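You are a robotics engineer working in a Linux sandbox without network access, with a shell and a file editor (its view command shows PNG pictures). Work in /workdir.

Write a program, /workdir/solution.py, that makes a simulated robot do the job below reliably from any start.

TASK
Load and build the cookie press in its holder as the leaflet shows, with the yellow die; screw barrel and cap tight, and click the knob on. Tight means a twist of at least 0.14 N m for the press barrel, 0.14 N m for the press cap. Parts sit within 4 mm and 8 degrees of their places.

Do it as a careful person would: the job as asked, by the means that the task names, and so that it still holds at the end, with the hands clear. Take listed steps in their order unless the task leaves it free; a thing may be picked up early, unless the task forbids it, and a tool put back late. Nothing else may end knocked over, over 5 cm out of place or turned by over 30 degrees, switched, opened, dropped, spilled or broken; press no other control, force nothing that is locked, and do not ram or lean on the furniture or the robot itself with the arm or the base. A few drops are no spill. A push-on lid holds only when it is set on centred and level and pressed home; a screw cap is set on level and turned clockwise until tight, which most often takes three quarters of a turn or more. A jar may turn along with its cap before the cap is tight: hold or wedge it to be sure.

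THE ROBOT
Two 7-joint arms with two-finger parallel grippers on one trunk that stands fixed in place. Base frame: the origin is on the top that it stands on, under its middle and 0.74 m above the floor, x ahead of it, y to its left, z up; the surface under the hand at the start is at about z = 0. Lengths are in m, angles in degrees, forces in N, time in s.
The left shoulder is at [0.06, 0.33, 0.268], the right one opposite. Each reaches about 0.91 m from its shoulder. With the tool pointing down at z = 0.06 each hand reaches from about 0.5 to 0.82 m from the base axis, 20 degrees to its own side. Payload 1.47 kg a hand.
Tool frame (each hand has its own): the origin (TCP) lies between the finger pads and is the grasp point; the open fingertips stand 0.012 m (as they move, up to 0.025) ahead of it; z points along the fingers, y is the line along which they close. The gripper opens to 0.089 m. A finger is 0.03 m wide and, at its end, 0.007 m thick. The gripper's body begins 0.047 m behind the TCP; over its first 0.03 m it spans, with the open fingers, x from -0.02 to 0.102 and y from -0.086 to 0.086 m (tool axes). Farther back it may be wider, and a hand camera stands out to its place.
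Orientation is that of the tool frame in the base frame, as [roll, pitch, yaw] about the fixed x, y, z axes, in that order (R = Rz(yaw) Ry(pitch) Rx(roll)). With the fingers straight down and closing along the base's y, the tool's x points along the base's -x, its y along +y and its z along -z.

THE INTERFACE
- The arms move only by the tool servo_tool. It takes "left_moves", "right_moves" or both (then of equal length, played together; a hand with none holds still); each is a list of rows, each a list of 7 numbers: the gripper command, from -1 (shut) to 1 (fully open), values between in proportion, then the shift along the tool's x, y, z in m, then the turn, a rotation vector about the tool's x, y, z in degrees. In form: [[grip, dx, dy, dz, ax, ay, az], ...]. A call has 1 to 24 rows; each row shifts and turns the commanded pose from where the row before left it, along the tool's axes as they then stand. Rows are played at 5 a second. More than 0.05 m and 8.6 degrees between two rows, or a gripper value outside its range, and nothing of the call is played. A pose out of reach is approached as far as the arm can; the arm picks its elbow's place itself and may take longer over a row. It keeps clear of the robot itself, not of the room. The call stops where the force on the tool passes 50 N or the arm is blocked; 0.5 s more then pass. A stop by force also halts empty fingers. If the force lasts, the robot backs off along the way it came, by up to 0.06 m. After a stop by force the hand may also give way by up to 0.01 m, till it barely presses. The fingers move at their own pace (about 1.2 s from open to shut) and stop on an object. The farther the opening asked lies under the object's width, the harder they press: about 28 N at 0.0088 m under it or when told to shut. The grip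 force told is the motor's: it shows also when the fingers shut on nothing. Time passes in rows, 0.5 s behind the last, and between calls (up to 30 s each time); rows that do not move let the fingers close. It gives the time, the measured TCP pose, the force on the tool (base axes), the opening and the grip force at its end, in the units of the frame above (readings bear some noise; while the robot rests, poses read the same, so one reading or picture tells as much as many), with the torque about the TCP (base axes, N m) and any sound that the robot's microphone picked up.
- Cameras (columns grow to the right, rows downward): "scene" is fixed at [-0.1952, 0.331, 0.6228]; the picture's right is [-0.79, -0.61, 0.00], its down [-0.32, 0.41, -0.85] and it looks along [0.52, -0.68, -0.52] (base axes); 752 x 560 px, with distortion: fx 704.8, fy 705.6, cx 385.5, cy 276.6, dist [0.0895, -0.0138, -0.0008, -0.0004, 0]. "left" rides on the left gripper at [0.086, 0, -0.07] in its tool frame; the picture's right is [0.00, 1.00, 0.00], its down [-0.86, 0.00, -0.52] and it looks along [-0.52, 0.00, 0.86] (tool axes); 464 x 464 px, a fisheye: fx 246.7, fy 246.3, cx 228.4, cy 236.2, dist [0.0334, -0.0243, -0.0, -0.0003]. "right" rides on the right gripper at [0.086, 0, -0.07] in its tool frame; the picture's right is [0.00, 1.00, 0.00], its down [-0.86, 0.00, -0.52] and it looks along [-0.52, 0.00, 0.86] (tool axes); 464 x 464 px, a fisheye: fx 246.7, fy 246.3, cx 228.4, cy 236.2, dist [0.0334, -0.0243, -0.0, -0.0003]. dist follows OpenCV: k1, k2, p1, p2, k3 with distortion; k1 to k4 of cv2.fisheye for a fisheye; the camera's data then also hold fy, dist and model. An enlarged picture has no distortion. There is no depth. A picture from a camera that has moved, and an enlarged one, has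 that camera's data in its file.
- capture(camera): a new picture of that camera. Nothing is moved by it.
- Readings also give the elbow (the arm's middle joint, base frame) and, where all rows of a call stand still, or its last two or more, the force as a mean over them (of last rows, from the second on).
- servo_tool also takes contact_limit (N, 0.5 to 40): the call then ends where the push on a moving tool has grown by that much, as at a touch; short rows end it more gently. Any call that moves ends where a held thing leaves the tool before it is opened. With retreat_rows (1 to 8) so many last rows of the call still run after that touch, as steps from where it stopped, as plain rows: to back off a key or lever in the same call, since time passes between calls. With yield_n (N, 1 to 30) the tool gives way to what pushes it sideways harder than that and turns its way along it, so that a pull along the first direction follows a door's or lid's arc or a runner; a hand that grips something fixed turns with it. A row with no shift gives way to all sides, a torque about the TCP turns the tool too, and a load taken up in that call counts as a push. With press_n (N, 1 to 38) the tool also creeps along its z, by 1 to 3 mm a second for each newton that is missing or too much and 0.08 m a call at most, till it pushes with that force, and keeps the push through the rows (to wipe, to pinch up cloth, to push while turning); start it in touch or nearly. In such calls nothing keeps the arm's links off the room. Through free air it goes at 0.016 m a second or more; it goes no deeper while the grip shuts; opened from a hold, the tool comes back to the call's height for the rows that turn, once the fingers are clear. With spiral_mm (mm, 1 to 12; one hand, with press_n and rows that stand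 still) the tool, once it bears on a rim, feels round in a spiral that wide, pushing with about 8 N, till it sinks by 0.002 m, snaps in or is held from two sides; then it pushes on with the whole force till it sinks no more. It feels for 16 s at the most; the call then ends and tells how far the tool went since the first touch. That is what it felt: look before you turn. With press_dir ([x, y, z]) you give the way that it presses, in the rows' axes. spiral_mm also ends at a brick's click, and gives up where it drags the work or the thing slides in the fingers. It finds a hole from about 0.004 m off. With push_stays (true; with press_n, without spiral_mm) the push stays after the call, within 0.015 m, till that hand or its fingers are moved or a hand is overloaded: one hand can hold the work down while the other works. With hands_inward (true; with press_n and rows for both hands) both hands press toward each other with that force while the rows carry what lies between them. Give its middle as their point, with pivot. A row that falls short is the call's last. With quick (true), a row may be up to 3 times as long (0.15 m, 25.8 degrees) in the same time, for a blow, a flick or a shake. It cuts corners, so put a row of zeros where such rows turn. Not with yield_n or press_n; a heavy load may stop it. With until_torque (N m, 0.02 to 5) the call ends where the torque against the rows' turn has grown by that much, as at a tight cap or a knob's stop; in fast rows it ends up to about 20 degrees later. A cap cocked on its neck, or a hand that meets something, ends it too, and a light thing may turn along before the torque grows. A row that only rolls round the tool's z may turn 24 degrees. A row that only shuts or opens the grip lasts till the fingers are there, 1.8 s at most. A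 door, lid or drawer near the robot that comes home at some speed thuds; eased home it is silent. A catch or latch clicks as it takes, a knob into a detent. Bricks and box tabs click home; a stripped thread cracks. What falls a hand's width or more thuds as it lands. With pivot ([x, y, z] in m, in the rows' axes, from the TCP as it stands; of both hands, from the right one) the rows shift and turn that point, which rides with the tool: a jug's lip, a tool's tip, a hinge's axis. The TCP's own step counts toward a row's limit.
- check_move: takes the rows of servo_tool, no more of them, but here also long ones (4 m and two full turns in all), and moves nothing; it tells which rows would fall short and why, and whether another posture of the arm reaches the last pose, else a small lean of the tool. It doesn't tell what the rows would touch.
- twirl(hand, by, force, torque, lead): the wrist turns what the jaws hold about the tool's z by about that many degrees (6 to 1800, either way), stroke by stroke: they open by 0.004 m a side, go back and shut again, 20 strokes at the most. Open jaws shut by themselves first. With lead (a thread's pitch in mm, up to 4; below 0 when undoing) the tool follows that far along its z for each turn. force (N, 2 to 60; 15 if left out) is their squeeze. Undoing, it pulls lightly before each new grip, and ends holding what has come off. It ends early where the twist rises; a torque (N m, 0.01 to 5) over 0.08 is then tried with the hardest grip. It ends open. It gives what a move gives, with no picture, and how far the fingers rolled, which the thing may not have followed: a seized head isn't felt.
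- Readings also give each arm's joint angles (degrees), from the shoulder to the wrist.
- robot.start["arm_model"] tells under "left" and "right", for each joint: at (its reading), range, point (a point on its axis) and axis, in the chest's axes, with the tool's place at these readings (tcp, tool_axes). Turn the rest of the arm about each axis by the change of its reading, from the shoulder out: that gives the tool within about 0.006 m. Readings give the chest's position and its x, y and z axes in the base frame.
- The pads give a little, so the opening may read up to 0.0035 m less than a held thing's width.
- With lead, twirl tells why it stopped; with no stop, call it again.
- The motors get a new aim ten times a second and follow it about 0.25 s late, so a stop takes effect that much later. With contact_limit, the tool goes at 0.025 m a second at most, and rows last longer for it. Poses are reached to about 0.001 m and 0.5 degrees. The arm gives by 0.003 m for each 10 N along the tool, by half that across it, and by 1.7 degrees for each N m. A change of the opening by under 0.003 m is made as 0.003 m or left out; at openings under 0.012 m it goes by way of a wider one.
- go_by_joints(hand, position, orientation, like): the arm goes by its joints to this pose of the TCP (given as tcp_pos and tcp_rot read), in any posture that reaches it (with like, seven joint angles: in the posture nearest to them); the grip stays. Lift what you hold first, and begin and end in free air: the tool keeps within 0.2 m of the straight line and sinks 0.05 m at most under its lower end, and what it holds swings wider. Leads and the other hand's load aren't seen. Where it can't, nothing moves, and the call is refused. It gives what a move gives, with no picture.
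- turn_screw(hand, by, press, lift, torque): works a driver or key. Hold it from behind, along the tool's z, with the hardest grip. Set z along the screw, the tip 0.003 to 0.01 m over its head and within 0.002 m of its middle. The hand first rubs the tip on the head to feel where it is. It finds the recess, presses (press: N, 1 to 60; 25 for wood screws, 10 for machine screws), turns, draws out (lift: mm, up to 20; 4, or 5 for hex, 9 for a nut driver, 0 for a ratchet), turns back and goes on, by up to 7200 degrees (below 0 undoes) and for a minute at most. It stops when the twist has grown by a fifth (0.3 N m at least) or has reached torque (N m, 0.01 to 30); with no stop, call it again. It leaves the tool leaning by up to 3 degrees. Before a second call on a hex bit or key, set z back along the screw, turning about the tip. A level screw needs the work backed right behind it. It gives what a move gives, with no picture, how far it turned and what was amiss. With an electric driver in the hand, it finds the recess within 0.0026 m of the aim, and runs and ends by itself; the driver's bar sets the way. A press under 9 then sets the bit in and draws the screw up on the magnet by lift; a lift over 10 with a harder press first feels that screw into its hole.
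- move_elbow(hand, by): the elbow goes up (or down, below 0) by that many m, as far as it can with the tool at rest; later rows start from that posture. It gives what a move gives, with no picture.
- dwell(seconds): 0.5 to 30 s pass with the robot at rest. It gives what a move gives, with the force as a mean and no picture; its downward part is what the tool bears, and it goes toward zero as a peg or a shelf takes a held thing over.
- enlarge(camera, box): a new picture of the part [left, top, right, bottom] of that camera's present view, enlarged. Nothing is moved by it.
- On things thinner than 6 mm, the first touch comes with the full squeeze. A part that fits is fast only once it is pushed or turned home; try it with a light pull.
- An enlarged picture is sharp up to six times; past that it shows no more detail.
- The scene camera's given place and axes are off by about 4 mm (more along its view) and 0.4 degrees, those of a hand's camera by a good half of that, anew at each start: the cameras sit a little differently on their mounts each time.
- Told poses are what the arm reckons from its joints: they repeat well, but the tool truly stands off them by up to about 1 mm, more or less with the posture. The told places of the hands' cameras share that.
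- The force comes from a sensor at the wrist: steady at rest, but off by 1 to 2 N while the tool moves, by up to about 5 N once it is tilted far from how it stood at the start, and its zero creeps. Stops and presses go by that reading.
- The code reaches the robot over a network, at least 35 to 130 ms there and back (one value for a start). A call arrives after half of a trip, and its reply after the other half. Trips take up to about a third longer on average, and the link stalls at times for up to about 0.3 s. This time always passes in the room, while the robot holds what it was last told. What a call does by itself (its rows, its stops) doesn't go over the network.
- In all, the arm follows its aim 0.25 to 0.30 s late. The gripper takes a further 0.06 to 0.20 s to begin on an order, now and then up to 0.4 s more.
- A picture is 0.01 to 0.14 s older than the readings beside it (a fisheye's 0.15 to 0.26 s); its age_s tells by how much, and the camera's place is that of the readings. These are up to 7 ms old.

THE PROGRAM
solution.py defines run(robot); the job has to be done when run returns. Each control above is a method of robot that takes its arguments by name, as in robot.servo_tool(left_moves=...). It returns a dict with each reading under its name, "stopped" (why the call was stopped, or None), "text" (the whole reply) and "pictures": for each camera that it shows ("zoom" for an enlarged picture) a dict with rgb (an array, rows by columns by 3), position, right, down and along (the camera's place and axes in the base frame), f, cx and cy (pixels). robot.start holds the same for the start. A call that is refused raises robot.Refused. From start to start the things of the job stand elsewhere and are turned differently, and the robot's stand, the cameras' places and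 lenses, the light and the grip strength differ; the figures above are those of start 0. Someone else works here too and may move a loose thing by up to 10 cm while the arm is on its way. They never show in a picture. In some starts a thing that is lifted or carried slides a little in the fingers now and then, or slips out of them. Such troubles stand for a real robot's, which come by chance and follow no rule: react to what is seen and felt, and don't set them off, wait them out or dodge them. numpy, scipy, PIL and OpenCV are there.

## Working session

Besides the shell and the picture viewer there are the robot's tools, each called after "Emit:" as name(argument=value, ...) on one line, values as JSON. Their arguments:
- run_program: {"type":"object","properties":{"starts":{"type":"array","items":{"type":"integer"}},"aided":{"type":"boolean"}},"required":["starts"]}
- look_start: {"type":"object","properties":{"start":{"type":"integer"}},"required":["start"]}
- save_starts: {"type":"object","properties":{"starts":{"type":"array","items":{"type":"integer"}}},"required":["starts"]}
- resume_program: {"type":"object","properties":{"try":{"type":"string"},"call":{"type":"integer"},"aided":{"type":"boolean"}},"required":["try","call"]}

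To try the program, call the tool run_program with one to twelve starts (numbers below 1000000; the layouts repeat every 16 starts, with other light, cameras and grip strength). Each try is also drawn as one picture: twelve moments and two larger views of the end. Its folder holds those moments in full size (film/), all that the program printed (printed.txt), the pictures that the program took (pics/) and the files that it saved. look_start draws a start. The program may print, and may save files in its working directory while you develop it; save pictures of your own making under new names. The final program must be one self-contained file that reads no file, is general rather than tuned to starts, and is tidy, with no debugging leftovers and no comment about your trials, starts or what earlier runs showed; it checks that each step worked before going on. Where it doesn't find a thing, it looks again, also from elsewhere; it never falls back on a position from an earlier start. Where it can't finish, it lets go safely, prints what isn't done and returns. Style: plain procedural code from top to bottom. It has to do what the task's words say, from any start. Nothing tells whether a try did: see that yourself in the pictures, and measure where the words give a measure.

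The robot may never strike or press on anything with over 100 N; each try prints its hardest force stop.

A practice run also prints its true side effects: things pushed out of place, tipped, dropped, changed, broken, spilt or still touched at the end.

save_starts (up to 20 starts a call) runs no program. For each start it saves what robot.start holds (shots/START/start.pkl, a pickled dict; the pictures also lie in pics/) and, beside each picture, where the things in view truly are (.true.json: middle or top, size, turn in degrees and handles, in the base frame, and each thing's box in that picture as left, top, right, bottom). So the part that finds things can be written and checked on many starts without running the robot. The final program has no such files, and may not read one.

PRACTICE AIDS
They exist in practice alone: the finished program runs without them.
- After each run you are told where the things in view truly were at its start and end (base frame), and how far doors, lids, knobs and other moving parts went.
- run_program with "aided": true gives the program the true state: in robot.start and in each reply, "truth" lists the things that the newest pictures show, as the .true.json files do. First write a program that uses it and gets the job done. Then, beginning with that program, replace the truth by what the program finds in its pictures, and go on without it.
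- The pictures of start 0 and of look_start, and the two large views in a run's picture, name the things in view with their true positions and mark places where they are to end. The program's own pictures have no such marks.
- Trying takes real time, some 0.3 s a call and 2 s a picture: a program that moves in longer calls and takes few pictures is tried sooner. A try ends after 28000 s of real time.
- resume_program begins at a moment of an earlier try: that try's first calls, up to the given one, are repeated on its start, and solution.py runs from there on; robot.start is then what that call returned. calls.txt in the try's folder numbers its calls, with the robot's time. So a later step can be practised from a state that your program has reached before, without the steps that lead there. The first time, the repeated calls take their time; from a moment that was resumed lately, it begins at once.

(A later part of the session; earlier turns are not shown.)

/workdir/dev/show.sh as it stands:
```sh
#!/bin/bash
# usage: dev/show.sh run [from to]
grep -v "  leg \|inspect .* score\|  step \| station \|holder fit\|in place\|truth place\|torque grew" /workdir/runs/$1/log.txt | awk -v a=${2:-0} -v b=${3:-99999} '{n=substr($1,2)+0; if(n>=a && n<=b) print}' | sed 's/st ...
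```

Emit:
run_program(starts=[200,201,202,203,204,205,206,207,209,211,213,215], aided=true)

```text
start 200: the program ran to its end; ended at 1348 s after 875 calls; force stops 0; side effects: none; picture: runs/045_start200/film.png
truly, at the start (base frame, m): press ring middle [0.135, -0.089, 0.011], turned 139.0 degrees; press die middle [0.331, -0.189, 0.004], turned -52.0 degrees; cocoa dough middle [0.366, -0.119, 0.014], turned 126.0 degrees; vanilla dough middle [0.247, -0.048, 0.014], turned 165.0 degrees; press piston middle [0.212, -0.297, 0.035], turned -79.0 degrees; press barrel middle [0.34, 0.064, 0.022], turned 100.0 degrees; press cap middle [0.029, -0.125, 0.008], turned 84.0 degrees; press knob middle [0.285, -0.489, 0.012], turned 4.0 degrees; leaflet middle [0.524, -0.185, 0.133], turned -90.0 degrees; round mould cup middle [0.308, 0.145, 0.015], turned -90.0 degrees; press die middle [0.243, 0.01, 0.004], turned -90.0 degrees; hexagon mould cup middle [0.228, 0.145, 0.015], turned -106.0 degrees; mould button middle [0.338, 0.23, 0.008], turned -90.0 degrees; leaflet middle [0.522, 0.34, 0.133], turned -90.0 degrees; press die middle [0.158, 0.01, 0.004], turned -90.0 degrees
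truly, at the end (base frame, m): press ring middle [0.324, -0.307, 0.027], turned 171.0 degrees; press die middle [0.331, -0.189, 0.004], turned -52.0 degrees; cocoa dough middle [0.366, -0.119, 0.014], turned 126.0 degrees; vanilla dough middle [0.247, -0.048, 0.014], turned 165.0 degrees; press piston middle [0.212, -0.297, 0.035], turned -79.0 degrees; press barrel middle [0.34, 0.064, 0.022], turned 100.0 degrees; press cap middle [0.029, -0.125, 0.008], turned 84.0 degrees; press knob middle [0.285, -0.489, 0.012], turned 4.0 degrees; leaflet middle [0.522, 0.34, 0.133], turned -90.0 degrees; mould button middle [0.338, 0.23, 0.008], turned -90.0 degrees; round mould cup middle [0.308, 0.145, 0.015], turned -90.0 degrees; square stamp middle [0.308, 0.527, 0.032], turned -81.0 degrees; hexagon mould cup middle [0.228, 0.145, 0.015], turned -106.0 degrees; mould spring middle [0.143, 0.33, 0.01], turned -90.0 degrees; mould button middle [0.143, 0.27, 0.008], turned -90.0 degrees; round stamp middle [0.228, 0.535, 0.032], turned -90.0 degrees
The ring has slipped out
Looking for the ring
Looking for the ring
Looking for the ring
Drawing the ring into the open
Looking for the ring
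Missed the ring
Looking for the ring
Missed the ring
Looking for the ring
Drawing the ring into the open
Looking for the ring
Missed the ring
Looking for the ring
Missed the ring
Looking for the ring
Drawing the ring into the open
Looking for the ring
Missed the ring
Looking for the ring
Missed the ring
Looking for the ring
Drawing the ring into the open
Looking for the ring
Missed the ring
Looking for the ring
Missed the ring
Looking for the ring
Drawing the ring into the open
Looking for the ring
Missed the ring
Not fitted: ring, die, barrel, cocoa, vanilla, piston, cap, knob

start 201: the program ran to its end; ended at 617 s after 430 calls; force stops 0; side effects: none; picture: runs/045_start201/film.png
truly, at the start (base frame, m): press ring middle [0.434, 0.063, 0.011], turned -131.0 degrees; press die middle [0.411, -0.203, 0.004], turned 7.0 degrees; cocoa dough middle [0.443, -0.288, 0.014], turned 126.0 degrees; vanilla dough middle [0.242, -0.164, 0.014], turned 93.0 degrees; press piston middle [0.295, -0.368, 0.035], turned -111.0 degrees; press barrel middle [0.433, -0.04, 0.044], turned -90.0 degrees; press cap middle [0.255, -0.092, 0.008], turned -177.0 degrees; press knob middle [0.339, -0.298, 0.012], turned -153.0 degrees; press die middle [0.343, 0.01, 0.004], turned -90.0 degrees; leaflet middle [0.603, -0.125, 0.133], turned -94.0 degrees; press die middle [0.258, 0.01, 0.004], turned -90.0 degrees; round mould cup middle [0.408, 0.145, 0.015], turned -90.0 degrees; hexagon mould cup middle [0.328, 0.145, 0.015], turned -106.0 degrees; square mould cup middle [0.248, 0.153, 0.015], turned -98.0 degrees; mould button middle [0.438, 0.23, 0.008], turned -90.0 degrees; mould button middle [0.243, 0.212, 0.008], turned -90.0 degrees
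truly, at the end (base frame, m): press ring middle [0.328, -0.19, 0.023], turned 88.0 degrees; press die middle [0.329, -0.19, 0.02], turned -179.0 degrees; cocoa dough middle [0.327, -0.189, 0.038], turned -51.0 degrees; vanilla dough middle [0.33, -0.191, 0.066], turned 108.0 degrees; press piston middle [0.328, -0.189, 0.115], turned -126.0 degrees; press barrel middle [0.328, -0.19, 0.069], turned 108.0 degrees; press cap middle [0.328, -0.19, 0.111], turned 144.0 degrees; press knob middle [0.328, -0.189, 0.152], turned -107.0 degrees; leaflet middle [0.622, 0.34, 0.133], turned -90.0 degrees; mould button middle [0.438, 0.23, 0.008], turned -90.0 degrees; mould button middle [0.243, 0.27, 0.008], turned -90.0 degrees; round mould cup middle [0.408, 0.145, 0.015], turned -90.0 degrees; hexagon mould cup middle [0.328, 0.145, 0.015], turned -106.0 degrees; mould button middle [0.243, 0.212, 0.008], turned -90.0 degrees; square stamp middle [0.408, 0.527, 0.032], turned -81.0 degrees; round stamp middle [0.328, 0.535, 0.032], turned -90.0 degrees
The press is built.

start 202: the program ran to its end; ended at 1051 s after 741 calls; force stops 0; side effects: none; picture: runs/045_start202/film.png
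truly, at the start (base frame, m): press ring middle [0.145, -0.05, 0.011], turned -62.0 degrees; press die middle [0.063, -0.177, 0.004], turned -164.0 degrees; cocoa dough middle [0.081, 0.084, 0.014], turned 72.0 degrees; vanilla dough middle [0.367, -0.186, 0.014], turned -169.0 degrees; press piston middle [0.358, -0.273, 0.035], turned -68.0 degrees; press barrel middle [0.341, 0.042, 0.022], turned -24.0 degrees; press cap middle [0.31, -0.413, 0.008], turned -80.0 degrees; press knob middle [0.265, -0.232, 0.012], turned 99.0 degrees; leaflet middle [0.525, -0.162, 0.133], turned -90.0 degrees; press die middle [0.243, 0.06, 0.004], turned -90.0 degrees; press die middle [0.158, 0.06, 0.004], turned -90.0 degrees; round mould cup middle [0.308, 0.195, 0.015], turned -90.0 degrees; hexagon mould cup middle [0.228, 0.195, 0.015], turned -106.0 degrees
truly, at the end (base frame, m): press ring middle [0.228, -0.14, 0.023], turned -91.0 degrees; press die middle [0.228, -0.14, 0.02], turned 63.0 degrees; cocoa dough middle [0.227, -0.141, 0.038], turned -170.0 degrees; vanilla dough middle [0.227, -0.141, 0.066], turned -169.0 degrees; press piston middle [0.227, -0.14, 0.115], turned -47.0 degrees; press barrel middle [0.228, -0.14, 0.069], turned 159.0 degrees; press cap middle [0.228, -0.14, 0.111], turned -49.0 degrees; press knob middle [0.227, -0.14, 0.152], turned -121.0 degrees; leaflet middle [0.522, 0.39, 0.133], turned -90.0 degrees; mould button middle [0.338, 0.28, 0.008], turned -90.0 degrees; round mould cup middle [0.308, 0.195, 0.015], turned -90.0 degrees; hexagon mould cup middle [0.228, 0.195, 0.015], turned -106.0 degrees; mould button middle [0.143, 0.32, 0.008], turned -90.0 degrees; mould button middle [0.143, 0.262, 0.008], turned -90.0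 degrees; square stamp middle [0.308, 0.577, 0.032], turned -81.0 degrees; square mould cup middle [0.148, 0.203, 0.015], turned -98.0 degrees
Missed the barrel
The barrel's thread doesn't take; turning it end for end
The piston has slipped out
Looking for the piston
Looking for the piston
Looking for the piston
The knob has slipped out
Looking for the knob
The press is built.

start 203: the program ran to its end; ended at 1625 s after 1067 calls; force stops 0; side effects: none; picture: runs/045_start203/film.png
truly, at the start (base frame, m): press ring middle [0.173, -0.149, 0.011], turned 8.0 degrees; press die middle [0.264, -0.085, 0.004], turned 157.0 degrees; cocoa dough middle [0.392, -0.148, 0.014], turned -108.0 degrees; vanilla dough middle [0.189, -0.282, 0.014], turned 43.0 degrees; press piston middle [0.273, -0.374, 0.035], turned 162.0 degrees; press barrel middle [0.387, 0.01, 0.022], turned 158.0 degrees; press cap middle [0.417, -0.273, 0.008], turned -145.0 degrees; press knob middle [0.188, -0.356, 0.012], turned -51.0 degrees; leaflet middle [0.576, -0.161, 0.133], turned -90.0 degrees; press die middle [0.293, 0.01, 0.004], turned -90.0 degrees; round mould cup middle [0.358, 0.145, 0.015], turned -90.0 degrees; press die middle [0.208, 0.01, 0.004], turned -90.0 degrees; hexagon mould cup middle [0.278, 0.145, 0.015], turned -106.0 degrees; square mould cup middle [0.198, 0.153, 0.015], turned -98.0 degrees; mould button middle [0.388, 0.23, 0.008], turned -90.0 degrees; mould button middle [0.193, 0.212, 0.008], turned -90.0 degrees
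truly, at the end (base frame, m): press ring middle [0.3, -0.193, 0.046], turned 95.0 degrees; press die middle [0.298, -0.193, 0.046], turned -88.0 degrees; cocoa dough middle [0.328, -0.195, 0.039], turned -138.0 degrees; vanilla dough middle [0.359, -0.197, 0.032], turned 102.0 degrees; press piston middle [0.413, -0.201, 0.021], turned -59.0 degrees; press barrel middle [0.345, -0.196, 0.037], turned 88.0 degrees; press cap middle [0.386, -0.199, 0.028], turned -82.0 degrees; press knob middle [0.35, -0.311, 0.012], turned 19.0 degrees; leaflet middle [0.572, 0.34, 0.133], turned -90.0 degrees; mould button middle [0.388, 0.23, 0.008], turned -90.0 degrees; round mould cup middle [0.358, 0.145, 0.015], turned -90.0 degrees; square stamp middle [0.358, 0.527, 0.032], turned -81.0 degrees; mould button middle [0.193, 0.27, 0.008], turned -90.0 degrees; hexagon mould cup middle [0.278, 0.145, 0.015], turned -106.0 degrees; mould button middle [0.193, 0.212, 0.008], turned -90.0 degrees; round stamp middle [0.278, 0.535, 0.032], turned -90.0 degrees
The die has slipped out
Looking for the die
Looking for the die
Looking for the die
The barrel's thread doesn't take; turning it end for end
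The knob has slipped out
Looking for the knob
Drawing the knob into the open
Looking for the knob
Drawing the knob into the open
Looking for the knob
Drawing the knob into the open
Looking for the knob
Drawing the knob into the open
Looking for the knob
Drawing the knob into the open
Looking for the knob
Not fitted: knob

start 204: the program ran to its end; ended at 770 s after 537 calls; force stops 0; side effects: none; picture: runs/045_start204/film.png
truly, at the start (base frame, m): press ring middle [0.187, -0.106, 0.011], turned 106.0 degrees; press die middle [0.228, -0.207, 0.004], turned 31.0 degrees; cocoa dough middle [0.261, -0.121, 0.014], turned 48.0 degrees; vanilla dough middle [0.35, -0.334, 0.014], turned 153.0 degrees; press piston middle [0.19, -0.297, 0.035], turned -140.0 degrees; press barrel middle [0.424, -0.29, 0.022], turned -109.0 degrees; press cap middle [0.457, -0.15, 0.008], turned 162.0 degrees; press knob middle [0.32, -0.468, 0.012], turned 90.0 degrees; leaflet middle [0.622, -0.19, 0.133], turned -90.0 degrees; press die middle [0.343, 0.01, 0.004], turned -90.0 degrees; round mould cup middle [0.408, 0.145, 0.015], turned -90.0 degrees; hexagon mould cup middle [0.328, 0.145, 0.015], turned -106.0 degrees; press die middle [0.258, 0.01, 0.004], turned -90.0 degrees; mould button middle [0.438, 0.23, 0.008], turned -90.0 degrees; square mould cup middle [0.248, 0.153, 0.015], turned -98.0 degrees; mould button middle [0.243, 0.212, 0.008], turned -90.0 degrees
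truly, at the end (base frame, m): press ring middle [0.328, -0.19, 0.023], turned 149.0 degrees; press die middle [0.328, -0.19, 0.02], turned 56.0 degrees; cocoa dough middle [0.328, -0.188, 0.038], turned -131.0 degrees; vanilla dough middle [0.327, -0.188, 0.066], turned 153.0 degrees; press piston middle [0.329, -0.189, 0.115], turned -128.0 degrees; press barrel middle [0.328, -0.19, 0.069], turned 29.0 degrees; press cap middle [0.328, -0.19, 0.111], turned 177.0 degrees; press knob middle [0.328, -0.189, 0.152], turned -45.0 degrees; leaflet middle [0.622, 0.34, 0.133], turned -90.0 degrees; mould button middle [0.438, 0.23, 0.008], turned -90.0 degrees; mould spring middle [0.243, 0.33, 0.01], turned -90.0 degrees; mould button middle [0.243, 0.27, 0.008], turned -90.0 degrees; round mould cup middle [0.408, 0.145, 0.015], turned -90.0 degrees; hexagon mould cup middle [0.328, 0.145, 0.015], turned -106.0 degrees; mould button middle [0.243, 0.212, 0.008], turned -90.0 degrees; square stamp middle [0.408, 0.527, 0.032], turned -81.0 degrees
The barrel's thread doesn't take; turning it end for end
The press is built.

start 205: the program ran to its end; ended at 690 s after 467 calls; force stops 0; side effects: none; picture: runs/045_start205/film.png
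truly, at the start (base frame, m): press ring middle [0.226, -0.184, 0.011], turned -114.0 degrees; press die middle [0.389, -0.341, 0.004], turned 28.0 degrees; cocoa dough middle [0.38, -0.086, 0.014], turned 154.0 degrees; vanilla dough middle [0.196, -0.423, 0.014], turned -13.0 degrees; press piston middle [0.239, -0.065, 0.035], turned -86.0 degrees; press barrel middle [0.447, -0.216, 0.022], turned 6.0 degrees; press cap middle [0.396, -0.43, 0.008], turned -58.0 degrees; press knob middle [0.288, -0.322, 0.012], turned 175.0 degrees; press die middle [0.343, 0.01, 0.004], turned -90.0 degrees; press die middle [0.258, 0.01, 0.004], turned -90.0 degrees; round mould cup middle [0.408, 0.145, 0.015], turned -90.0 degrees; hexagon mould cup middle [0.328, 0.145, 0.015], turned -106.0 degrees; leaflet middle [0.622, -0.19, 0.133], turned -90.0 degrees; square mould cup middle [0.248, 0.153, 0.015], turned -98.0 degrees; mould button middle [0.438, 0.23, 0.008], turned -90.0 degrees; mould button middle [0.243, 0.212, 0.008], turned -90.0 degrees
truly, at the end (base frame, m): press ring middle [0.328, -0.19, 0.023], turned -152.0 degrees; press die middle [0.328, -0.189, 0.02], turned 24.0 degrees; cocoa dough middle [0.328, -0.191, 0.038], turned 170.0 degrees; vanilla dough middle [0.328, -0.191, 0.066], turned 108.0 degrees; press piston middle [0.328, -0.189, 0.115], turned -88.0 degrees; press barrel middle [0.328, -0.19, 0.068], turned -83.0 degrees; press cap middle [0.328, -0.19, 0.11], turned 60.0 degrees; press knob middle [0.328, -0.189, 0.152], turned -170.0 degrees; leaflet middle [0.622, 0.34, 0.133], turned -90.0 degrees; mould button middle [0.438, 0.23, 0.008], turned -90.0 degrees; mould spring middle [0.243, 0.33, 0.01], turned -90.0 degrees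; mould button middle [0.243, 0.27, 0.008], turned -90.0 degrees; round mould cup middle [0.408, 0.145, 0.015], turned -90.0 degrees; hexagon mould cup middle [0.328, 0.145, 0.015], turned -106.0 degrees; mould button middle [0.243, 0.212, 0.008], turned -90.0 degrees; square stamp middle [0.408, 0.527, 0.032], turned -81.0 degrees
The press is built.

start 206: the program ran to its end; ended at 1379 s after 913 calls; force stops 0; side effects: none; picture: runs/045_start206/film.png
truly, at the start (base frame, m): press ring middle [0.19, -0.165, 0.011], turned 70.0 degrees; press die middle [0.365, -0.217, 0.004], turned -175.0 degrees; cocoa dough middle [0.395, -0.296, 0.014], turned -109.0 degrees; vanilla dough middle [0.209, -0.412, 0.014], turned -9.0 degrees; press piston middle [0.368, -0.004, 0.035], turned -54.0 degrees; press barrel middle [0.342, -0.09, 0.022], turned 93.0 degrees; press cap middle [0.326, -0.378, 0.008], turned -27.0 degrees; press knob middle [0.161, -0.083, 0.012], turned -115.0 degrees; leaflet middle [0.572, -0.14, 0.133], turned -90.0 degrees; press die middle [0.293, 0.06, 0.004], turned -90.0 degrees; round mould cup middle [0.358, 0.195, 0.015], turned -90.0 degrees; hexagon mould cup middle [0.278, 0.195, 0.015], turned -106.0 degrees; press die middle [0.208, 0.06, 0.004], turned -90.0 degrees; mould button middle [0.388, 0.28, 0.008], turned -90.0 degrees; square mould cup middle [0.198, 0.203, 0.015], turned -98.0 degrees
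truly, at the end (base frame, m): press ring middle [0.228, -0.28, 0.027], turned -154.0 degrees; press die middle [0.365, -0.217, 0.004], turned -175.0 degrees; cocoa dough middle [0.395, -0.296, 0.014], turned -109.0 degrees; vanilla dough middle [0.209, -0.412, 0.014], turned -9.0 degrees; press piston middle [0.368, -0.004, 0.035], turned -54.0 degrees; press barrel middle [0.342, -0.09, 0.022], turned 93.0 degrees; press cap middle [0.326, -0.378, 0.008], turned -27.0 degrees; press knob middle [0.161, -0.083, 0.012], turned -115.0 degrees; leaflet middle [0.572, 0.39, 0.133], turned -90.0 degrees; mould button middle [0.388, 0.28, 0.008], turned -90.0 degrees; round mould cup middle [0.358, 0.195, 0.015], turned -90.0 degrees; hexagon mould cup middle [0.278, 0.195, 0.015], turned -106.0 degrees; mould button middle [0.193, 0.32, 0.008], turned -90.0 degrees; mould button middle [0.193, 0.262, 0.008], turned -90.0 degrees; square mould cup middle [0.198, 0.203, 0.015], turned -98.0 degrees; square stamp middle [0.358, 0.577, 0.032], turned -81.0 degrees
The ring has slipped out
Looking for the ring
Missed the ring
Looking for the ring
The ring has slipped out
Looking for the ring
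The ring has slipped out
Looking for the ring
The ring has slipped out
Looking for the ring
The ring has slipped out
Looking for the ring
Missed the ring
Looking for the ring
Missed the ring
Looking for the ring
Drawing the ring into the open
Looking for the ring
Missed the ring
Looking for the ring
Missed the ring
Looking for the ring
Drawing the ring into the open
Looking for the ring
Missed the ring
Looking for the ring
Missed the ring
Looking for the ring
Drawing the ring into the open
Looking for the ring
Missed the ring
Looking for the ring
Missed the ring
Not fitted: ring, die, barrel, cocoa, vanilla, piston, cap, knob

start 207: the program ran to its end; ended at 1402 s after 888 calls; force stops 0; side effects: none; picture: runs/045_start207/film.png
truly, at the start (base frame, m): press ring middle [0.182, -0.285, 0.011], turned 58.0 degrees; press die middle [0.389, -0.085, 0.004], turned -33.0 degrees; cocoa dough middle [0.288, -0.298, 0.014], turned -39.0 degrees; vanilla dough middle [0.215, -0.364, 0.014], turned -155.0 degrees; press piston middle [0.298, -0.409, 0.035], turned -51.0 degrees; press barrel middle [0.471, 0.009, 0.022], turned 93.0 degrees; press cap middle [0.195, -0.079, 0.008], turned -157.0 degrees; press knob middle [0.118, -0.424, 0.012], turned 62.0 degrees; press die middle [0.343, 0.01, 0.004], turned -90.0 degrees; round mould cup middle [0.408, 0.145, 0.015], turned -90.0 degrees; hexagon mould cup middle [0.328, 0.145, 0.015], turned -106.0 degrees; leaflet middle [0.583, -0.268, 0.133], turned -92.0 degrees; press die middle [0.258, 0.01, 0.004], turned -90.0 degrees; mould button middle [0.438, 0.23, 0.008], turned -90.0 degrees; square mould cup middle [0.248, 0.153, 0.015], turned -98.0 degrees; mould button middle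 [0.243, 0.212, 0.008], turned -90.0 degrees
truly, at the end (base frame, m): press ring middle [0.2, -0.205, 0.027], turned 85.0 degrees; press die middle [0.389, -0.085, 0.004], turned -33.0 degrees; cocoa dough middle [0.288, -0.298, 0.014], turned -39.0 degrees; vanilla dough middle [0.215, -0.364, 0.014], turned -155.0 degrees; press piston middle [0.298, -0.409, 0.035], turned -51.0 degrees; press barrel middle [0.471, 0.009, 0.022], turned 93.0 degrees; press cap middle [0.195, -0.079, 0.008], turned -157.0 degrees; press knob middle [0.118, -0.424, 0.012], turned 62.0 degrees; leaflet middle [0.622, 0.34, 0.133], turned -90.0 degrees; mould button middle [0.438, 0.23, 0.008], turned -90.0 degrees; mould button middle [0.243, 0.27, 0.008], turned -90.0 degrees; round mould cup middle [0.408, 0.145, 0.015], turned -90.0 degrees; hexagon mould cup middle [0.328, 0.145, 0.015], turned -106.0 degrees; mould button middle [0.243, 0.212, 0.008], turned -90.0 degrees; square stamp middle [0.408, 0.527, 0.032], turned -81.0 degrees; round stamp middle [0.328, 0.535, 0.032], turned -90.0 degrees
The ring has slipped out
Looking for the ring
Missed the ring
Looking for the ring
Missed the ring
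Looking for the ring
Drawing the ring into the open
Looking for the ring
Missed the ring
Looking for the ring
Missed the ring
Looking for the ring
Drawing the ring into the open
Looking for the ring
Missed the ring
Looking for the ring
Missed the ring
Looking for the ring
Drawing the ring into the open
Looking for the ring
Missed the ring
Looking for the ring
Missed the ring
Looking for the ring
Drawing the ring into the open
Looking for the ring
Missed the ring
Looking for the ring
Missed the ring
Looking for the ring
Drawing the ring into the open
Looking for the ring
Missed the ring
Not fitted: ring, die, barrel, cocoa, vanilla, piston, cap, knob

start 209: the program ran to its end; ended at 1292 s after 908 calls; force stops 0; side effects: none; picture: runs/045_start209/film.png
truly, at the start (base frame, m): press ring middle [0.216, -0.12, 0.011], turned -14.0 degrees; press die middle [0.305, -0.337, 0.004], turned -10.0 degrees; cocoa dough middle [0.418, -0.476, 0.014], turned 169.0 degrees; vanilla dough middle [0.229, -0.229, 0.014], turned 7.0 degrees; press piston middle [0.298, -0.492, 0.035], turned -47.0 degrees; press barrel middle [0.464, -0.188, 0.022], turned -6.0 degrees; press cap middle [0.386, -0.36, 0.008], turned 16.0 degrees; press knob middle [0.392, -0.094, 0.012], turned -23.0 degrees; leaflet middle [0.622, -0.19, 0.133], turned -90.0 degrees; press die middle [0.343, 0.01, 0.004], turned -90.0 degrees; round mould cup middle [0.408, 0.145, 0.015], turned -90.0 degrees; hexagon mould cup middle [0.328, 0.145, 0.015], turned -106.0 degrees; press die middle [0.258, 0.01, 0.004], turned -90.0 degrees; mould button middle [0.438, 0.23, 0.008], turned -90.0 degrees; square mould cup middle [0.248, 0.153, 0.015], turned -98.0 degrees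; mould button middle [0.243, 0.212, 0.008], turned -90.0 degrees
truly, at the end (base frame, m): press ring middle [0.328, -0.19, 0.023], turned -32.0 degrees; press die middle [0.328, -0.19, 0.02], turned 97.0 degrees; cocoa dough middle [0.327, -0.189, 0.038], turned -102.0 degrees; vanilla dough middle [0.327, -0.189, 0.066], turned 41.0 degrees; press piston middle [0.328, -0.189, 0.115], turned 29.0 degrees; press barrel middle [0.328, -0.19, 0.069], turned 8.0 degrees; press cap middle [0.328, -0.19, 0.111], turned 76.0 degrees; press knob middle [0.328, -0.189, 0.152], turned -39.0 degrees; leaflet middle [0.622, 0.34, 0.133], turned -90.0 degrees; mould button middle [0.438, 0.23, 0.008], turned -90.0 degrees; mould spring middle [0.243, 0.33, 0.01], turned -90.0 degrees; mould button middle [0.243, 0.27, 0.008], turned -90.0 degrees; round mould cup middle [0.408, 0.145, 0.015], turned -90.0 degrees; hexagon mould cup middle [0.328, 0.145, 0.015], turned -106.0 degrees; mould button middle [0.243, 0.212, 0.008], turned -90.0 degrees; square stamp middle [0.408, 0.527, 0.032], turned -81.0 degrees
The die has slipped out
Looking for the die
Looking for the die
Looking for the die
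Looking for the die
Looking for the die
Looking for the die
Looking for the die
Looking for the die
Looking for the die
Missed the cocoa
Looking for the cocoa
The cocoa has slipped out
Looking for the cocoa
The press is built.

start 211: the program ran to its end; ended at 1364 s after 923 calls; force stops 0; side effects: none; picture: runs/045_start211/film.png
truly, at the start (base frame, m): press ring middle [0.361, -0.457, 0.011], turned 60.0 degrees; press die middle [0.42, -0.227, 0.004], turned -25.0 degrees; cocoa dough middle [0.197, -0.366, 0.014], turned 43.0 degrees; vanilla dough middle [0.466, -0.484, 0.014], turned 154.0 degrees; press piston middle [0.274, -0.413, 0.035], turned 18.0 degrees; press barrel middle [0.44, -0.35, 0.022], turned -164.0 degrees; press cap middle [0.315, -0.176, 0.008], turned -60.0 degrees; press knob middle [0.134, -0.427, 0.012], turned -107.0 degrees; round mould cup middle [0.408, 0.045, 0.015], turned -90.0 degrees; hexagon mould cup middle [0.328, 0.045, 0.015], turned -106.0 degrees; press die middle [0.343, -0.09, 0.004], turned -90.0 degrees; leaflet middle [0.622, -0.29, 0.133], turned -90.0 degrees; press die middle [0.258, -0.09, 0.004], turned -90.0 degrees; square mould cup middle [0.248, 0.053, 0.015], turned -98.0 degrees; mould button middle [0.438, 0.13, 0.008], turned -90.0 degrees; mould button middle [0.243, 0.112, 0.008], turned -90.0 degrees
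truly, at the end (base frame, m): press ring middle [0.328, -0.29, 0.023], turned -152.0 degrees; press die middle [0.327, -0.29, 0.02], turned -15.0 degrees; cocoa dough middle [0.329, -0.288, 0.038], turned -179.0 degrees; vanilla dough middle [0.329, -0.288, 0.066], turned 161.0 degrees; press piston middle [0.328, -0.289, 0.115], turned 44.0 degrees; press barrel middle [0.328, -0.29, 0.068], turned -70.0 degrees; press cap middle [0.328, -0.29, 0.11], turned 45.0 degrees; press knob middle [0.328, -0.289, 0.152], turned -64.0 degrees; square stamp middle [0.408, 0.427, 0.032], turned -81.0 degrees; round stamp middle [0.328, 0.435, 0.032], turned -90.0 degrees; leaflet middle [0.622, 0.24, 0.133], turned -90.0 degrees; hexagon stamp middle [0.248, 0.435, 0.032], turned -72.0 degrees; mould spring middle [0.243, 0.23, 0.01], turned -90.0 degrees; mould button middle [0.438, 0.13, 0.008], turned -90.0 degrees; mould button middle [0.243, 0.17, 0.008], turned -90.0 degrees; mould button middle [0.243, 0.112, 0.008], turned -90.0 degrees
The barrel has slipped out
Looking for the barrel
Drawing the barrel into the open
Looking for the barrel
The piston has slipped out
Drawing the barrel into the open
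Looking for the barrel
Drawing the barrel into the open
Looking for the barrel
The barrel has slipped out
Looking for the barrel
Drawing the barrel into the open
Looking for the barrel
The barrel has slipped out
Looking for the barrel
The barrel's thread doesn't take; turning it end for end
The press is built.

start 213: the program ran to its end; ended at 1169 s after 812 calls; force stops 0; side effects: none; picture: runs/045_start213/film.png
truly, at the start (base frame, m): press ring middle [0.189, -0.07, 0.011], turned -123.0 degrees; press die middle [0.181, -0.31, 0.004], turned 64.0 degrees; cocoa dough middle [0.458, -0.259, 0.014], turned 133.0 degrees; vanilla dough middle [0.279, -0.399, 0.014], turned -164.0 degrees; press piston middle [0.453, -0.331, 0.035], turned -34.0 degrees; press barrel middle [0.301, -0.072, 0.022], turned 72.0 degrees; press cap middle [0.358, -0.43, 0.008], turned -169.0 degrees; press knob middle [0.441, -0.038, 0.012], turned -160.0 degrees; leaflet middle [0.603, -0.192, 0.133], turned -90.0 degrees; press die middle [0.343, 0.01, 0.004], turned -90.0 degrees; round mould cup middle [0.408, 0.145, 0.015], turned -90.0 degrees; hexagon mould cup middle [0.328, 0.145, 0.015], turned -106.0 degrees; press die middle [0.258, 0.01, 0.004], turned -90.0 degrees; mould button middle [0.438, 0.23, 0.008], turned -90.0 degrees; square mould cup middle [0.248, 0.153, 0.015], turned -98.0 degrees; mould button middle [0.243, 0.212, 0.008], turned -90.0 degrees
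truly, at the end (base frame, m): press ring middle [0.328, -0.19, 0.023], turned 28.0 degrees; press die middle [0.328, -0.19, 0.02], turned -88.0 degrees; cocoa dough middle [0.329, -0.19, 0.038], turned 156.0 degrees; vanilla dough middle [0.33, -0.19, 0.066], turned -63.0 degrees; press piston middle [0.328, -0.189, 0.115], turned -17.0 degrees; press barrel middle [0.328, -0.19, 0.069], turned 53.0 degrees; press cap middle [0.328, -0.19, 0.111], turned -138.0 degrees; press knob middle [0.328, -0.189, 0.152], turned 156.0 degrees; leaflet middle [0.622, 0.34, 0.133], turned -90.0 degrees; mould button middle [0.438, 0.23, 0.008], turned -90.0 degrees; mould spring middle [0.243, 0.33, 0.01], turned -90.0 degrees; mould button middle [0.243, 0.27, 0.008], turned -90.0 degrees; round mould cup middle [0.408, 0.145, 0.015], turned -90.0 degrees; hexagon mould cup middle [0.328, 0.145, 0.015], turned -106.0 degrees; mould button middle [0.243, 0.212, 0.008], turned -90.0 degrees; square stamp middle [0.408, 0.527, 0.032], turned -81.0 degrees
The cocoa has slipped out
Looking for the cocoa
The cocoa has slipped out
Looking for the cocoa
Looking for the cocoa
Looking for the cocoa
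The vanilla has slipped out
Looking for the vanilla
Looking for the vanilla
Looking for the vanilla
The cap has slipped out
Looking for the cap
Looking for the cap
Looking for the cap
The press is built.

start 215: the program ran to its end; ended at 1688 s after 1083 calls; force stops 0; side effects: none; picture: runs/045_start215/film.png
truly, at the start (base frame, m): press ring middle [0.113, -0.016, 0.011], turned 45.0 degrees; press die middle [0.11, -0.196, 0.004], turned 34.0 degrees; cocoa dough middle [0.473, -0.043, 0.014], turned 165.0 degrees; vanilla dough middle [0.388, -0.301, 0.014], turned 178.0 degrees; press piston middle [0.362, -0.363, 0.035], turned -39.0 degrees; press barrel middle [0.246, -0.18, 0.022], turned 62.0 degrees; press cap middle [0.28, -0.353, 0.008], turned -155.0 degrees; press knob middle [0.208, -0.363, 0.012], turned -77.0 degrees; leaflet middle [0.621, -0.164, 0.133], turned -90.0 degrees; press die middle [0.343, 0.01, 0.004], turned -90.0 degrees; round mould cup middle [0.408, 0.145, 0.015], turned -90.0 degrees; hexagon mould cup middle [0.328, 0.145, 0.015], turned -106.0 degrees; press die middle [0.258, 0.01, 0.004], turned -90.0 degrees; mould button middle [0.438, 0.23, 0.008], turned -90.0 degrees; square mould cup middle [0.248, 0.153, 0.015], turned -98.0 degrees
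truly, at the end (base frame, m): press ring middle [0.401, 0.05, 0.011], turned -157.0 degrees; press die middle [0.401, 0.05, 0.008], turned 146.0 degrees; cocoa dough middle [0.402, 0.05, 0.026], turned -123.0 degrees; vanilla dough middle [0.402, 0.05, 0.054], turned -127.0 degrees; press piston middle [0.401, 0.05, 0.103], turned 71.0 degrees; press barrel middle [0.401, 0.05, 0.057], turned 120.0 degrees; press cap middle [0.401, 0.05, 0.099], turned -8.0 degrees; press knob middle [0.401, 0.05, 0.14], turned 88.0 degrees; leaflet middle [0.622, 0.34, 0.133], turned -90.0 degrees; mould button middle [0.438, 0.23, 0.008], turned -90.0 degrees; mould button middle [0.243, 0.27, 0.008], turned -90.0 degrees; round mould cup middle [0.408, 0.145, 0.015], turned -90.0 degrees; hexagon mould cup middle [0.328, 0.145, 0.015], turned -106.0 degrees; mould button middle [0.243, 0.212, 0.008], turned -90.0 degrees; square stamp middle [0.408, 0.527, 0.032], turned -81.0 degrees; round stamp middle [0.328, 0.535, 0.032], turned -90.0 degrees
The ring has slipped out
Looking for the ring
The cap has slipped out
Looking for the cap
Looking for the cap
Looking for the cap
Missed the knob
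Looking for the knob
The knob has slipped out
Looking for the knob
Looking for the knob
Looking for the knob
Looking for the knob
Looking for the knob
Looking for the knob
Looking for the knob
Looking for the knob
Looking for the knob
Looking for the knob
Looking for the knob
Looking for the knob
Looking for the knob
Looking for the knob
Looking for the knob
Not fitted: knob
```

```bash
cd /workdir; for s in 200 206 207; do echo "== $s"; W=175 dev/show.sh 045_start$s 50 330 | uniq -f1 | grep -v "things\|Looking" | head -34; done
```

```text
== 200
[52] ==== ring 82.1
[52] pick ring left lean -0 [ -5.  53.  97. 130. -56.  72.  13.]
[63]    truth inspect ring error [ 0.6  0.4 -0.3] tilt 0 yaw 139.0 
[74] gripped l [0.1351, -0.0889, 0.0331] yaw -101.0 F [0.3, -0.1, 0.7] Tz 0.01 w 0.0541 27.0  
[77] INJECTED DROP ring [ 167. -121.  117.]
[86] PRINT The ring has slipped out
[86] ==== ring 131.2
[110] pick ring left lean -0 [ 74.   6.  -0. 126.   0.  48.  26.]
[120]    truth inspect ring error [-1.5  1.7 -6.2] tilt 166 yaw 9.0 
[120] ==== ring 181.7
[144] pick ring left lean -0 [ 74.   6.  -0. 126.   0.  48.  26.]
[154]    truth inspect ring error [-0.9  0.6 -6.3] tilt 166 yaw 9.0 
[154] ==== ring 231.4
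[178] PRINT Drawing the ring into the open
[188]    truth inspect ring error [-2.6  0.1 -6.2] tilt 166 yaw 9.0 
[190] dragged 0.6 l [0.1578, -0.0981, 0.0464] yaw 15.1 F [1.2, -0.4, 3.5] Tz 0.01 w 0.0 22.4  
[216] pick ring left lean -0 [  5.   4.  72. 131.  -5.  48.  32.]
[226]    truth inspect ring error [-0.1  0.2 -0.3] tilt 180 yaw 9.0 
[226] ==== ring 345.6
[226] pick ring left lean -53 [  50.   48.   27.   75.    1.  110. -154.]
[230]    truth inspect ring error [-1.   1.  -0.3] tilt 180 yaw 9.0 
[241] gripped l [0.1686, -0.0997, 0.0271] yaw 128.5 F [0.6, 0.5, 0.6] Tz 0.09 w 0.0541 27.5  
[248]    truth hold ring error [ 0.1 -0.5 -1.2] tilt 90 yaw -10.0 true slide [-0.4 -0.2 -1.2]
[250] set down 0.2 l [0.3039, -0.2936, 0.0364] yaw 80.1 F [-0.6, 0.1, 0.1] Tz 0.11 w 0.0541 26.9 STOP16 
[252] pick ring right lean 30 [-23. -39.  -1. 167.  32.  63.  58.]
[262]    truth inspect ring error [ 0.7 -0.9  0. ] tilt 90 yaw -10.0 
[262] pick ring right lean 30 [-22. -34.  -1. 164.  33.  61.  58.]
[265]    truth inspect ring error [ 0.9 -0.9  0. ] tilt 90 yaw -10.0 
[276] gripped r [0.3155, -0.328, 0.0368] yaw -99.9 F [0.4, 1.3, 0.7] Tz 0.06 w 0.0624 27.3  
[277] missed r [0.3155, -0.328, 0.0368] yaw -99.9 F [0.3, 1.3, 0.4] Tz 0.05 w 0.0703 0.1  
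[277] PRINT Missed the ring
[303] pick ring right lean 30 [-22. -36.  -1. 167.  35.  59.  62.]
[312]    truth inspect ring error [ 1. -1.  0.] tilt 90 yaw -10.0 
[321] gripped r [0.3167, -0.3282, 0.0371] yaw -100.1 F [0.3, 0.5, 0.9] Tz 0.07 w 0.0624 27.0  
== 206
[52] ==== ring 83.9
[52] pick ring left lean -0 [ 47.  16.  30. 115. -10.  52. -85.]
[62]    truth inspect ring error [-0.7 -0.1 -0.3] tilt 0 yaw 70.0 
[73] gripped l [0.1893, -0.1647, 0.0324] yaw -169.9 F [-0.1, -0.1, -0.1] Tz 0.0 w 0.054 27.8  
[75] STOPPED go_by_joints stopped (left hand): the held thing left the tool; the commanded pose is now the measured one
[75] PRINT The ring has slipped out
[75] ==== ring 119.3
[101] pick ring left lean -0 [ 48.  22.  30. 107. -13.  54. 132.]
[111]    truth inspect ring error [-0.7  0.  -0.2] tilt 180 yaw -15.0 
[111] ==== ring 170.2
[111] pick ring left lean 30 [66. 34. -0. 87. 24. 80. 43.]
[114]    truth inspect ring error [-1.7  1.1 -0.2] tilt 180 yaw -15.0 
[125] gripped l [0.1933, -0.1938, 0.0294] yaw -14.4 F [0.2, -0.1, -0.1] Tz -0.02 w 0.0 22.7  
[126] missed l [0.1934, -0.1938, 0.0293] yaw -14.4 F [0.3, -0.1, -0.1] Tz -0.01 w 0.0692 0.0  
[126] PRINT Missed the ring
[153] pick ring left lean -0 [ 27.  25.  63. 116. -27.  55. 140.]
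[163]    truth inspect ring error [-0.8 -0.4 -0.2] tilt 180 yaw -19.0 
[163] ==== ring 247.2
[163] pick ring left lean -53 [  70.    9.   -1.  133.   79.   50. -132.]
[169]    truth inspect ring error [-1.1 -0.5 -0.2] tilt 180 yaw -19.0 
[176] gripped l [0.1094, -0.1649, 0.027] yaw -138.9 F [-0.3, 0.0, 0.0] Tz 0.03 w 0.054 27.5  
[181] STOPPED go_by_joints stopped (left hand): the held thing left the tool; the commanded pose is now the measured one
[184] PRINT The ring has slipped out
[210] pick ring left lean -0 [ 58.  53.  27.  57. -22.  74.  10.]
[221]    truth inspect ring error [-1.4  0.1 -0.2] tilt 180 yaw 114.0 
[221] ==== ring 339.1
[221] pick ring left lean -53 [  52.   33.   19.  102. -127.   10.  121.]
[226]    truth inspect ring error [-1.2 -1.1 -0.2] tilt 180 yaw 114.0 
[237] gripped l [0.2629, -0.3185, 0.0274] yaw -65.7 F [0.0, -0.1, 0.1] Tz 0.01 w 0.054 27.4  
[240] HEARD thud
[240] STOPPED go_by_joints stopped (left hand): the held thing left the tool; the commanded pose is now the measured one
[246] PRINT The ring has slipped out
[273] pick ring left lean -0 [ 50.  32.  29.  92. -17.  60. -36.]
[283]    truth inspect ring error [-0.5  0.7 -0.3] tilt 0 yaw 1.0 
== 207
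[52]    truth inspect ring error [-0.2  0.5 -0.3] tilt 0 yaw 58.0 
[63] gripped r [0.178, -0.2842, 0.0286] yaw -1.8 F [-0.4, 0.0, 0.7] Tz 0.0 w 0.054 26.7  
[67]    truth hold ring error [ 0.1 -0.9  0.5] tilt 0 yaw 20.0 true slide [-0.4 -0.6  0.7]
[69] set down 2.9 r [0.2072, -0.1872, 0.0312] yaw -40.1 F [-0.4, 0.6, 0.5] Tz 0.02 w 0.054 27.6 STOP14 
[71] pick ring left lean -0 [ 47.  22.  30. 108. -13.  54. -17.]
[80]    truth inspect ring error [-0.   0.7 -0.3] tilt 0 yaw 20.0 
[91] gripped l [0.2105, -0.1882, 0.0334] yaw -100.1 F [0.4, -0.3, 0.6] Tz 0.0 w 0.054 27.2  
[94] HEARD thud
[94] STOPPED go_by_joints stopped (left hand): the held thing left the tool; the commanded pose is now the measured one
[94] PRINT The ring has slipped out
[94] ==== ring 149.9
[119] pick ring left lean -0 [ 49.  33.  29.  91. -17.  60. -73.]
[128]    truth inspect ring error [ 0.   0.1 -0.2] tilt 180 yaw 20.0 
[128] ==== ring 202.4
[128] pick ring left lean 30 [63. 33. -1. 90. 34. 66. 65.]
[132]    truth inspect ring error [-1.3 -0.3 -0.2] tilt 180 yaw 20.0 
[143] gripped l [0.2423, -0.2402, 0.0293] yaw 20.3 F [-0.5, 0.1, 3.7] Tz 0.0 w 0.054 27.1  
[149]    truth hold ring error [ 1.  -0.1 -1.5] tilt 90 yaw -2.0 true slide [1.8 0.1 0.1]
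[151] set down -0.7 l [0.2288, -0.1905, 0.0287] yaw 179.4 F [-0.3, -0.7, 1.4] Tz -0.06 w 0.054 27.4 STOP16 
[153] pick ring left lean 38 [ 40.  32.  58. 110. -68.  76. -52.]
[159]    truth inspect ring error [ 1.1 -0.2  0. ] tilt 90 yaw 90.0 
[159] pick ring left lean 38 [ 24.  66.  91. 114. -95. 109. -47.]
[163]    truth inspect ring error [0.6 0.2 0. ] tilt 90 yaw 90.0 
[169] gripped l [0.1941, -0.1729, 0.0347] yaw 179.5 F [0.6, -0.1, 0.1] Tz 0.03 w 0.0624 26.7  
[170] missed l [0.1941, -0.1729, 0.0347] yaw 179.5 F [0.7, -0.3, -0.2] Tz 0.02 w 0.0704 0.0  
[170] PRINT Missed the ring
[198] pick ring right lean 30 [ 30. -19.  -1. 151.  15.  75.  22.]
[201]    truth inspect ring error [0.7 0.1 0. ] tilt 90 yaw 89.0 
[201] pick ring left lean 38 [ 24.  66.  91. 113. -94. 109. -47.]
[211]    truth inspect ring error [0.7 0.  0. ] tilt 90 yaw 89.0 
[222] gripped l [0.1943, -0.1734, 0.0351] yaw 179.2 F [0.5, -0.1, 0.1] Tz 0.0 w 0.0624 27.5  
[223] missed l [0.1943, -0.1733, 0.0351] yaw 179.2 F [0.6, -0.2, -0.2] Tz 0.02 w 0.0704 0.0  
[223] PRINT Missed the ring
[251] PRINT Drawing the ring into the open
```

```bash
cd /workdir; W=175 dev/show.sh 045_start206 283 470 | uniq -f1 | grep -v "things\|Looking" | head -40; grep -c INJECTED runs/045_start206/log.txt; echo; echo == 203;  W=175 dev/show.sh 045_start203 600 900 | uniq -f1 | grep -v "Looking\|stroke" | sed -n '/==== knob/,$p' | head -50
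```

```text
[283]    truth inspect ring error [-0.5  0.7 -0.3] tilt 0 yaw 1.0 
[294] gripped l [0.2338, -0.2376, 0.0333] yaw -118.0 F [0.1, 0.2, 0.2] Tz 0.0 w 0.054 27.1  
[296] INJECTED DROP ring [ 234. -238.  116.]
[299] PRINT The ring has slipped out
[299] ==== ring 456.2
[325] pick ring right lean -0 [ -3. -39.  20. 164.  16.  54. 124.]
[328]    truth inspect ring error [ 0.2  0.5 -0.2] tilt 180 yaw 117.0 
[328] ==== ring 498.8
[328] pick ring right lean 30 [ 11.  -8.  -0. 142.   7.  76.  11.]
[331]    truth inspect ring error [-0.1  0.  -0.2] tilt 180 yaw 117.0 
[342] gripped r [0.3093, -0.2553, 0.0294] yaw -3.7 F [0.2, 0.1, 0.7] Tz 0.02 w 0.054 27.9  
[346]    truth hold ring error [-0.2  0.1 -0.7] tilt 90 yaw 10.0 true slide [ 0.7 -0.2 -0.3]
[347] STOPPED servo_tool STOP4held thing left the tool; the commanded pose is now the measured one
[348] set down -1.9 r [0.2771, -0.2528, 0.0275] yaw -79.6 F [0.4, 0.2, 0.5] Tz -0.05 w 0.0 21.8 STOP16 
[348] PRINT The ring has slipped out
[378] pick ring left lean -0 [ 58.  54.  27.  55. -22.  75.  68.]
[382]    truth inspect ring error [-2.   0.1 -0.2] tilt 180 yaw 46.0 
[382] ==== ring 583.1
[382] pick ring left lean -53 [  24.   45.   49.  102. -126.   14.   95.]
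[387]    truth inspect ring error [-1.6 -0.9 -0.2] tilt 180 yaw 46.0 
[398] gripped l [0.2772, -0.3151, 0.0274] yaw -74.1 F [-0.1, 0.2, 0.4] Tz 0.02 w 0.054 27.0  
[403]    truth hold ring error [-1.3  1.5  2.5] tilt 89 yaw -151.0 true slide [0.  0.4 3.2]
[405] set down 3.8 l [0.2713, -0.2557, 0.04] yaw 120.2 F [0.0, 0.1, 0.9] Tz 0.0 w 0.054 26.9 STOP13 
[407] pick ring right lean 30 [-32. -28.  21. 157.  32.  75.  30.]
[416]    truth inspect ring error [-0.7  0.1  0. ] tilt 90 yaw -150.0 
[416] pick ring right lean 30 [-34. -30.  21. 158.  31.  77.  28.]
[419]    truth inspect ring error [-0.4 -0.   0. ] tilt 90 yaw -150.0 
[430] gripped r [0.2759, -0.293, 0.0369] yaw -60.1 F [0.0, 0.5, 0.3] Tz 0.06 w 0.0623 27.4  
[431] missed r [0.2759, -0.293, 0.0369] yaw -60.1 F [0.1, 0.6, 0.1] Tz 0.05 w 0.0703 0.0  
[431] PRINT Missed the ring
[458] pick ring right lean 30 [-34. -30.  21. 158.  31.  76.  28.]
[468]    truth inspect ring error [-0.4  0.9  0. ] tilt 90 yaw -150.0 
1

== 203
[792] ==== knob 1200.2
[792] handover right [  4. -48.  22. 150.  17.  76. 135.] [  36.   32.   -4.  123.   93.   90. -154.] 0.023080774877883
[804] rod pinched r [0.2779, -0.1902, 0.1654] yaw -120.0 F [0.1, 0.5, -0.8] Tz 0.01 w 0.0 19.9  
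[810] ==== knob 1227.9
[810] handover right [  4. -48.  22. 150.  17.  76. 135.] [  36.   32.   -4.  123.   93.   90. -154.] 0.02307887871646954
[822] rod pinched r [0.2787, -0.1907, 0.1653] yaw -120.0 F [0.1, -0.1, -0.3] Tz 0.02 w 0.0 22.2  
[828] ==== knob 1256.2
[828] handover right [  4. -48.  22. 150.  17.  76. 135.] [  36.   32.   -4.  123.   93.   90. -154.] 0.02307487871646954
[840] rod pinched r [0.2791, -0.1906, 0.1648] yaw -120.0 F [0.3, -0.5, -0.1] Tz 0.02 w 0.0 22.6  
[846] ==== knob 1284.1
[846] handover right [  4. -48.  22. 150.  17.  76. 135.] [  36.   32.   -4.  123.   93.   90. -154.] 0.023072478716469537
[858] rod pinched r [0.2787, -0.1903, 0.1654] yaw -119.9 F [-0.1, -0.2, -0.4] Tz 0.01 w 0.0 22.3  
[864] ==== knob 1312.2
[864] handover right [  4. -48.  22. 150.  17.  76. 135.] [  36.   32.   -4.  123.   93.   90. -154.] 0.02307607871646954
[876] rod pinched r [0.2792, -0.1902, 0.165] yaw -120.2 F [0.0, 0.0, -0.4] Tz 0.01 w 0.0 21.0  
[882] ==== knob 1341.4
[882] handover right [  4. -48.  22. 150.  17.  76. 135.] [  36.   32.   -4.  123.   93.   90. -154.] 0.023079278716469538
[894] rod pinched r [0.2792, -0.1904, 0.1659] yaw -120.2 F [-0.3, -0.5, -0.2] Tz 0.01 w 0.0 22.6  
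[900] ==== knob 1368.8
[900] handover right [  4. -48.  22. 150.  17.  76. 135.] [  36.   32.   -4.  123.   93.   90. -154.] 0.02307607871646954
```

```bash
cd /workdir; echo == 215;  W=175 dev/show.sh 045_start215 500 900 | uniq -f1 | grep -v "Looking\|stroke" | sed -n '/==== knob/,$p' | head -60
```

```text
== 215
[546] ==== knob 797.8
[546] pick knob right lean -22 [  9. -49.  -0. 170. -14.  77. 149.]
[549]    truth inspect knob error [0.8 1.6 0. ] tilt 0 yaw -77.0 
[560] gripped r [0.2089, -0.3613, 0.0309] yaw -135.1 F [0.3, 0.3, 0.0] Tz 0.0 w 0.0 23.0  
[561] missed r [0.2089, -0.3613, 0.0309] yaw -135.1 F [0.3, 0.2, 0.1] Tz -0.01 w 0.0473 0.2  
[561] PRINT Missed the knob
[587] things knob 277 -300 1;
[587] pick knob left lean -0 [ 55.  48.  27.  67. -21.  70. 111.]
[591]    truth inspect knob error [-0.4  0.8  0. ] tilt 0 yaw -76.0 
[602] gripped l [0.2772, -0.3011, 0.0296] yaw 30.1 F [-0.4, 0.0, 0.6] Tz 0.0 w 0.0319 27.9  
[607]    truth hold knob error [-0.   0.1 -0.3] tilt 0 yaw -66.0 true slide [-0.   0.1 -0.3]
[609] set down 0.0 l [0.2104, -0.1408, 0.0295] yaw 39.9 F [-0.1, 0.0, 0.8] Tz -0.02 w 0.0319 27.5 STOP15 
[611] handover right [  1. -37.  22. 145.  14.  71. 134.] [  32.   37.   -4.  114.   90.   92. -151.] 0.022671356399053898
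[628] rod pinched r [0.328, -0.1888, 0.1654] yaw -120.0 F [0.6, 0.4, 0.0] Tz 0.01 w 0.01 27.7  
[629] rod lifted r [0.3277, -0.1891, 0.1835] yaw -120.0 F [0.9, 0.4, -0.6] Tz -0.01 w 0.01 27.4  
[634]    truth snap cap error [-1.3  0.4 -0. ] tilt 0 yaw -64.0 
[639] helper in l [0.332, -0.1806, 0.1399] yaw -119.0 F [-0.6, -0.1, 0.6] Tz 0.05 w 0.0295 0.1  
[640] helper shut l [0.3321, -0.1807, 0.1398] yaw -117.2 F [-0.1, -0.9, 0.7] Tz 0.12 w 0.0096 27.9  
[642] helper alone l [0.332, -0.1806, 0.1397] yaw -118.7 F [-0.3, -0.2, 0.6] Tz 0.07 w 0.0096 28.2  
[643]    truth snap cap error [ 0.1  1.4 -0. ] tilt 0 yaw -63.0 
[643] pick knob right lean -0 [ 33. -44.  20. 168.  17.  56. -92.]
[647]    truth inspect knob error [-0.5  1.2  0. ] tilt 0 yaw -66.0 
[654] gripped r [0.2104, -0.1398, 0.0298] yaw 130.1 F [0.6, 0.3, 0.3] Tz 0.01 w 0.0316 27.4  
[667] lowered knob to 163.4 r [0.3274, -0.1894, 0.193] yaw -119.9 F [0.1, 0.0, 0.1] Tz 0.0 w 0.0316 27.8 STOP17 
[673] lowered knob to 166.0 r [0.323, -0.1847, 0.1956] yaw -119.8 F [0.4, 0.5, 1.4] Tz 0.01 w 0.0316 28.1  
[679] lowered knob to 162.3 r [0.3282, -0.1889, 0.1919] yaw -119.9 F [0.5, 0.4, -0.5] Tz 0.0 w 0.0316 28.8 STOP8 
[685] lowered knob to 161.8 r [0.3293, -0.1888, 0.1914] yaw -119.9 F [-0.1, 0.3, 0.3] Tz 0.01 w 0.0316 28.2 STOP8 
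[690] knob top -3.8 r [0.3283, -0.189, 0.2035] yaw -120.3 F [0.8, 0.5, 0.3] Tz 0.01 w 0.0 22.4 STOP13 
[691] press -4.8 r [0.3295, -0.1882, 0.2025] yaw -120.3 F [-1.9, -2.0, 14.1] Tz 0.01 w 0.0 21.7  
[691]    helper l [0.3336, -0.1791, 0.1345] yaw -115.8 F [0.3, -0.8, 0.7] Tz 0.12 w 0.0096 27.9  
[692] press -6.1 r [0.3293, -0.1884, 0.2012] yaw -120.3 F [-3.7, -2.1, 18.1] Tz 0.01 w 0.0 22.5  snap
[692]    helper l [0.3338, -0.1792, 0.1344] yaw -109.2 F [1.0, -1.1, -0.3] Tz 0.15 w 0.0096 27.1  snap
[698] INJECTED DROP knob [ 328. -189.  173.]
[699] PRINT The knob has slipped out
[707] ==== knob 1037.9
[732] things knob 640 104 1;
[757] things knob 643 103 1;
[782] things knob 555 53 1;
[807] things knob 640 105 1;
[832] things knob 642 104 1;
[857] things knob 644 104 1;
[882] things knob 642 103 1;
```

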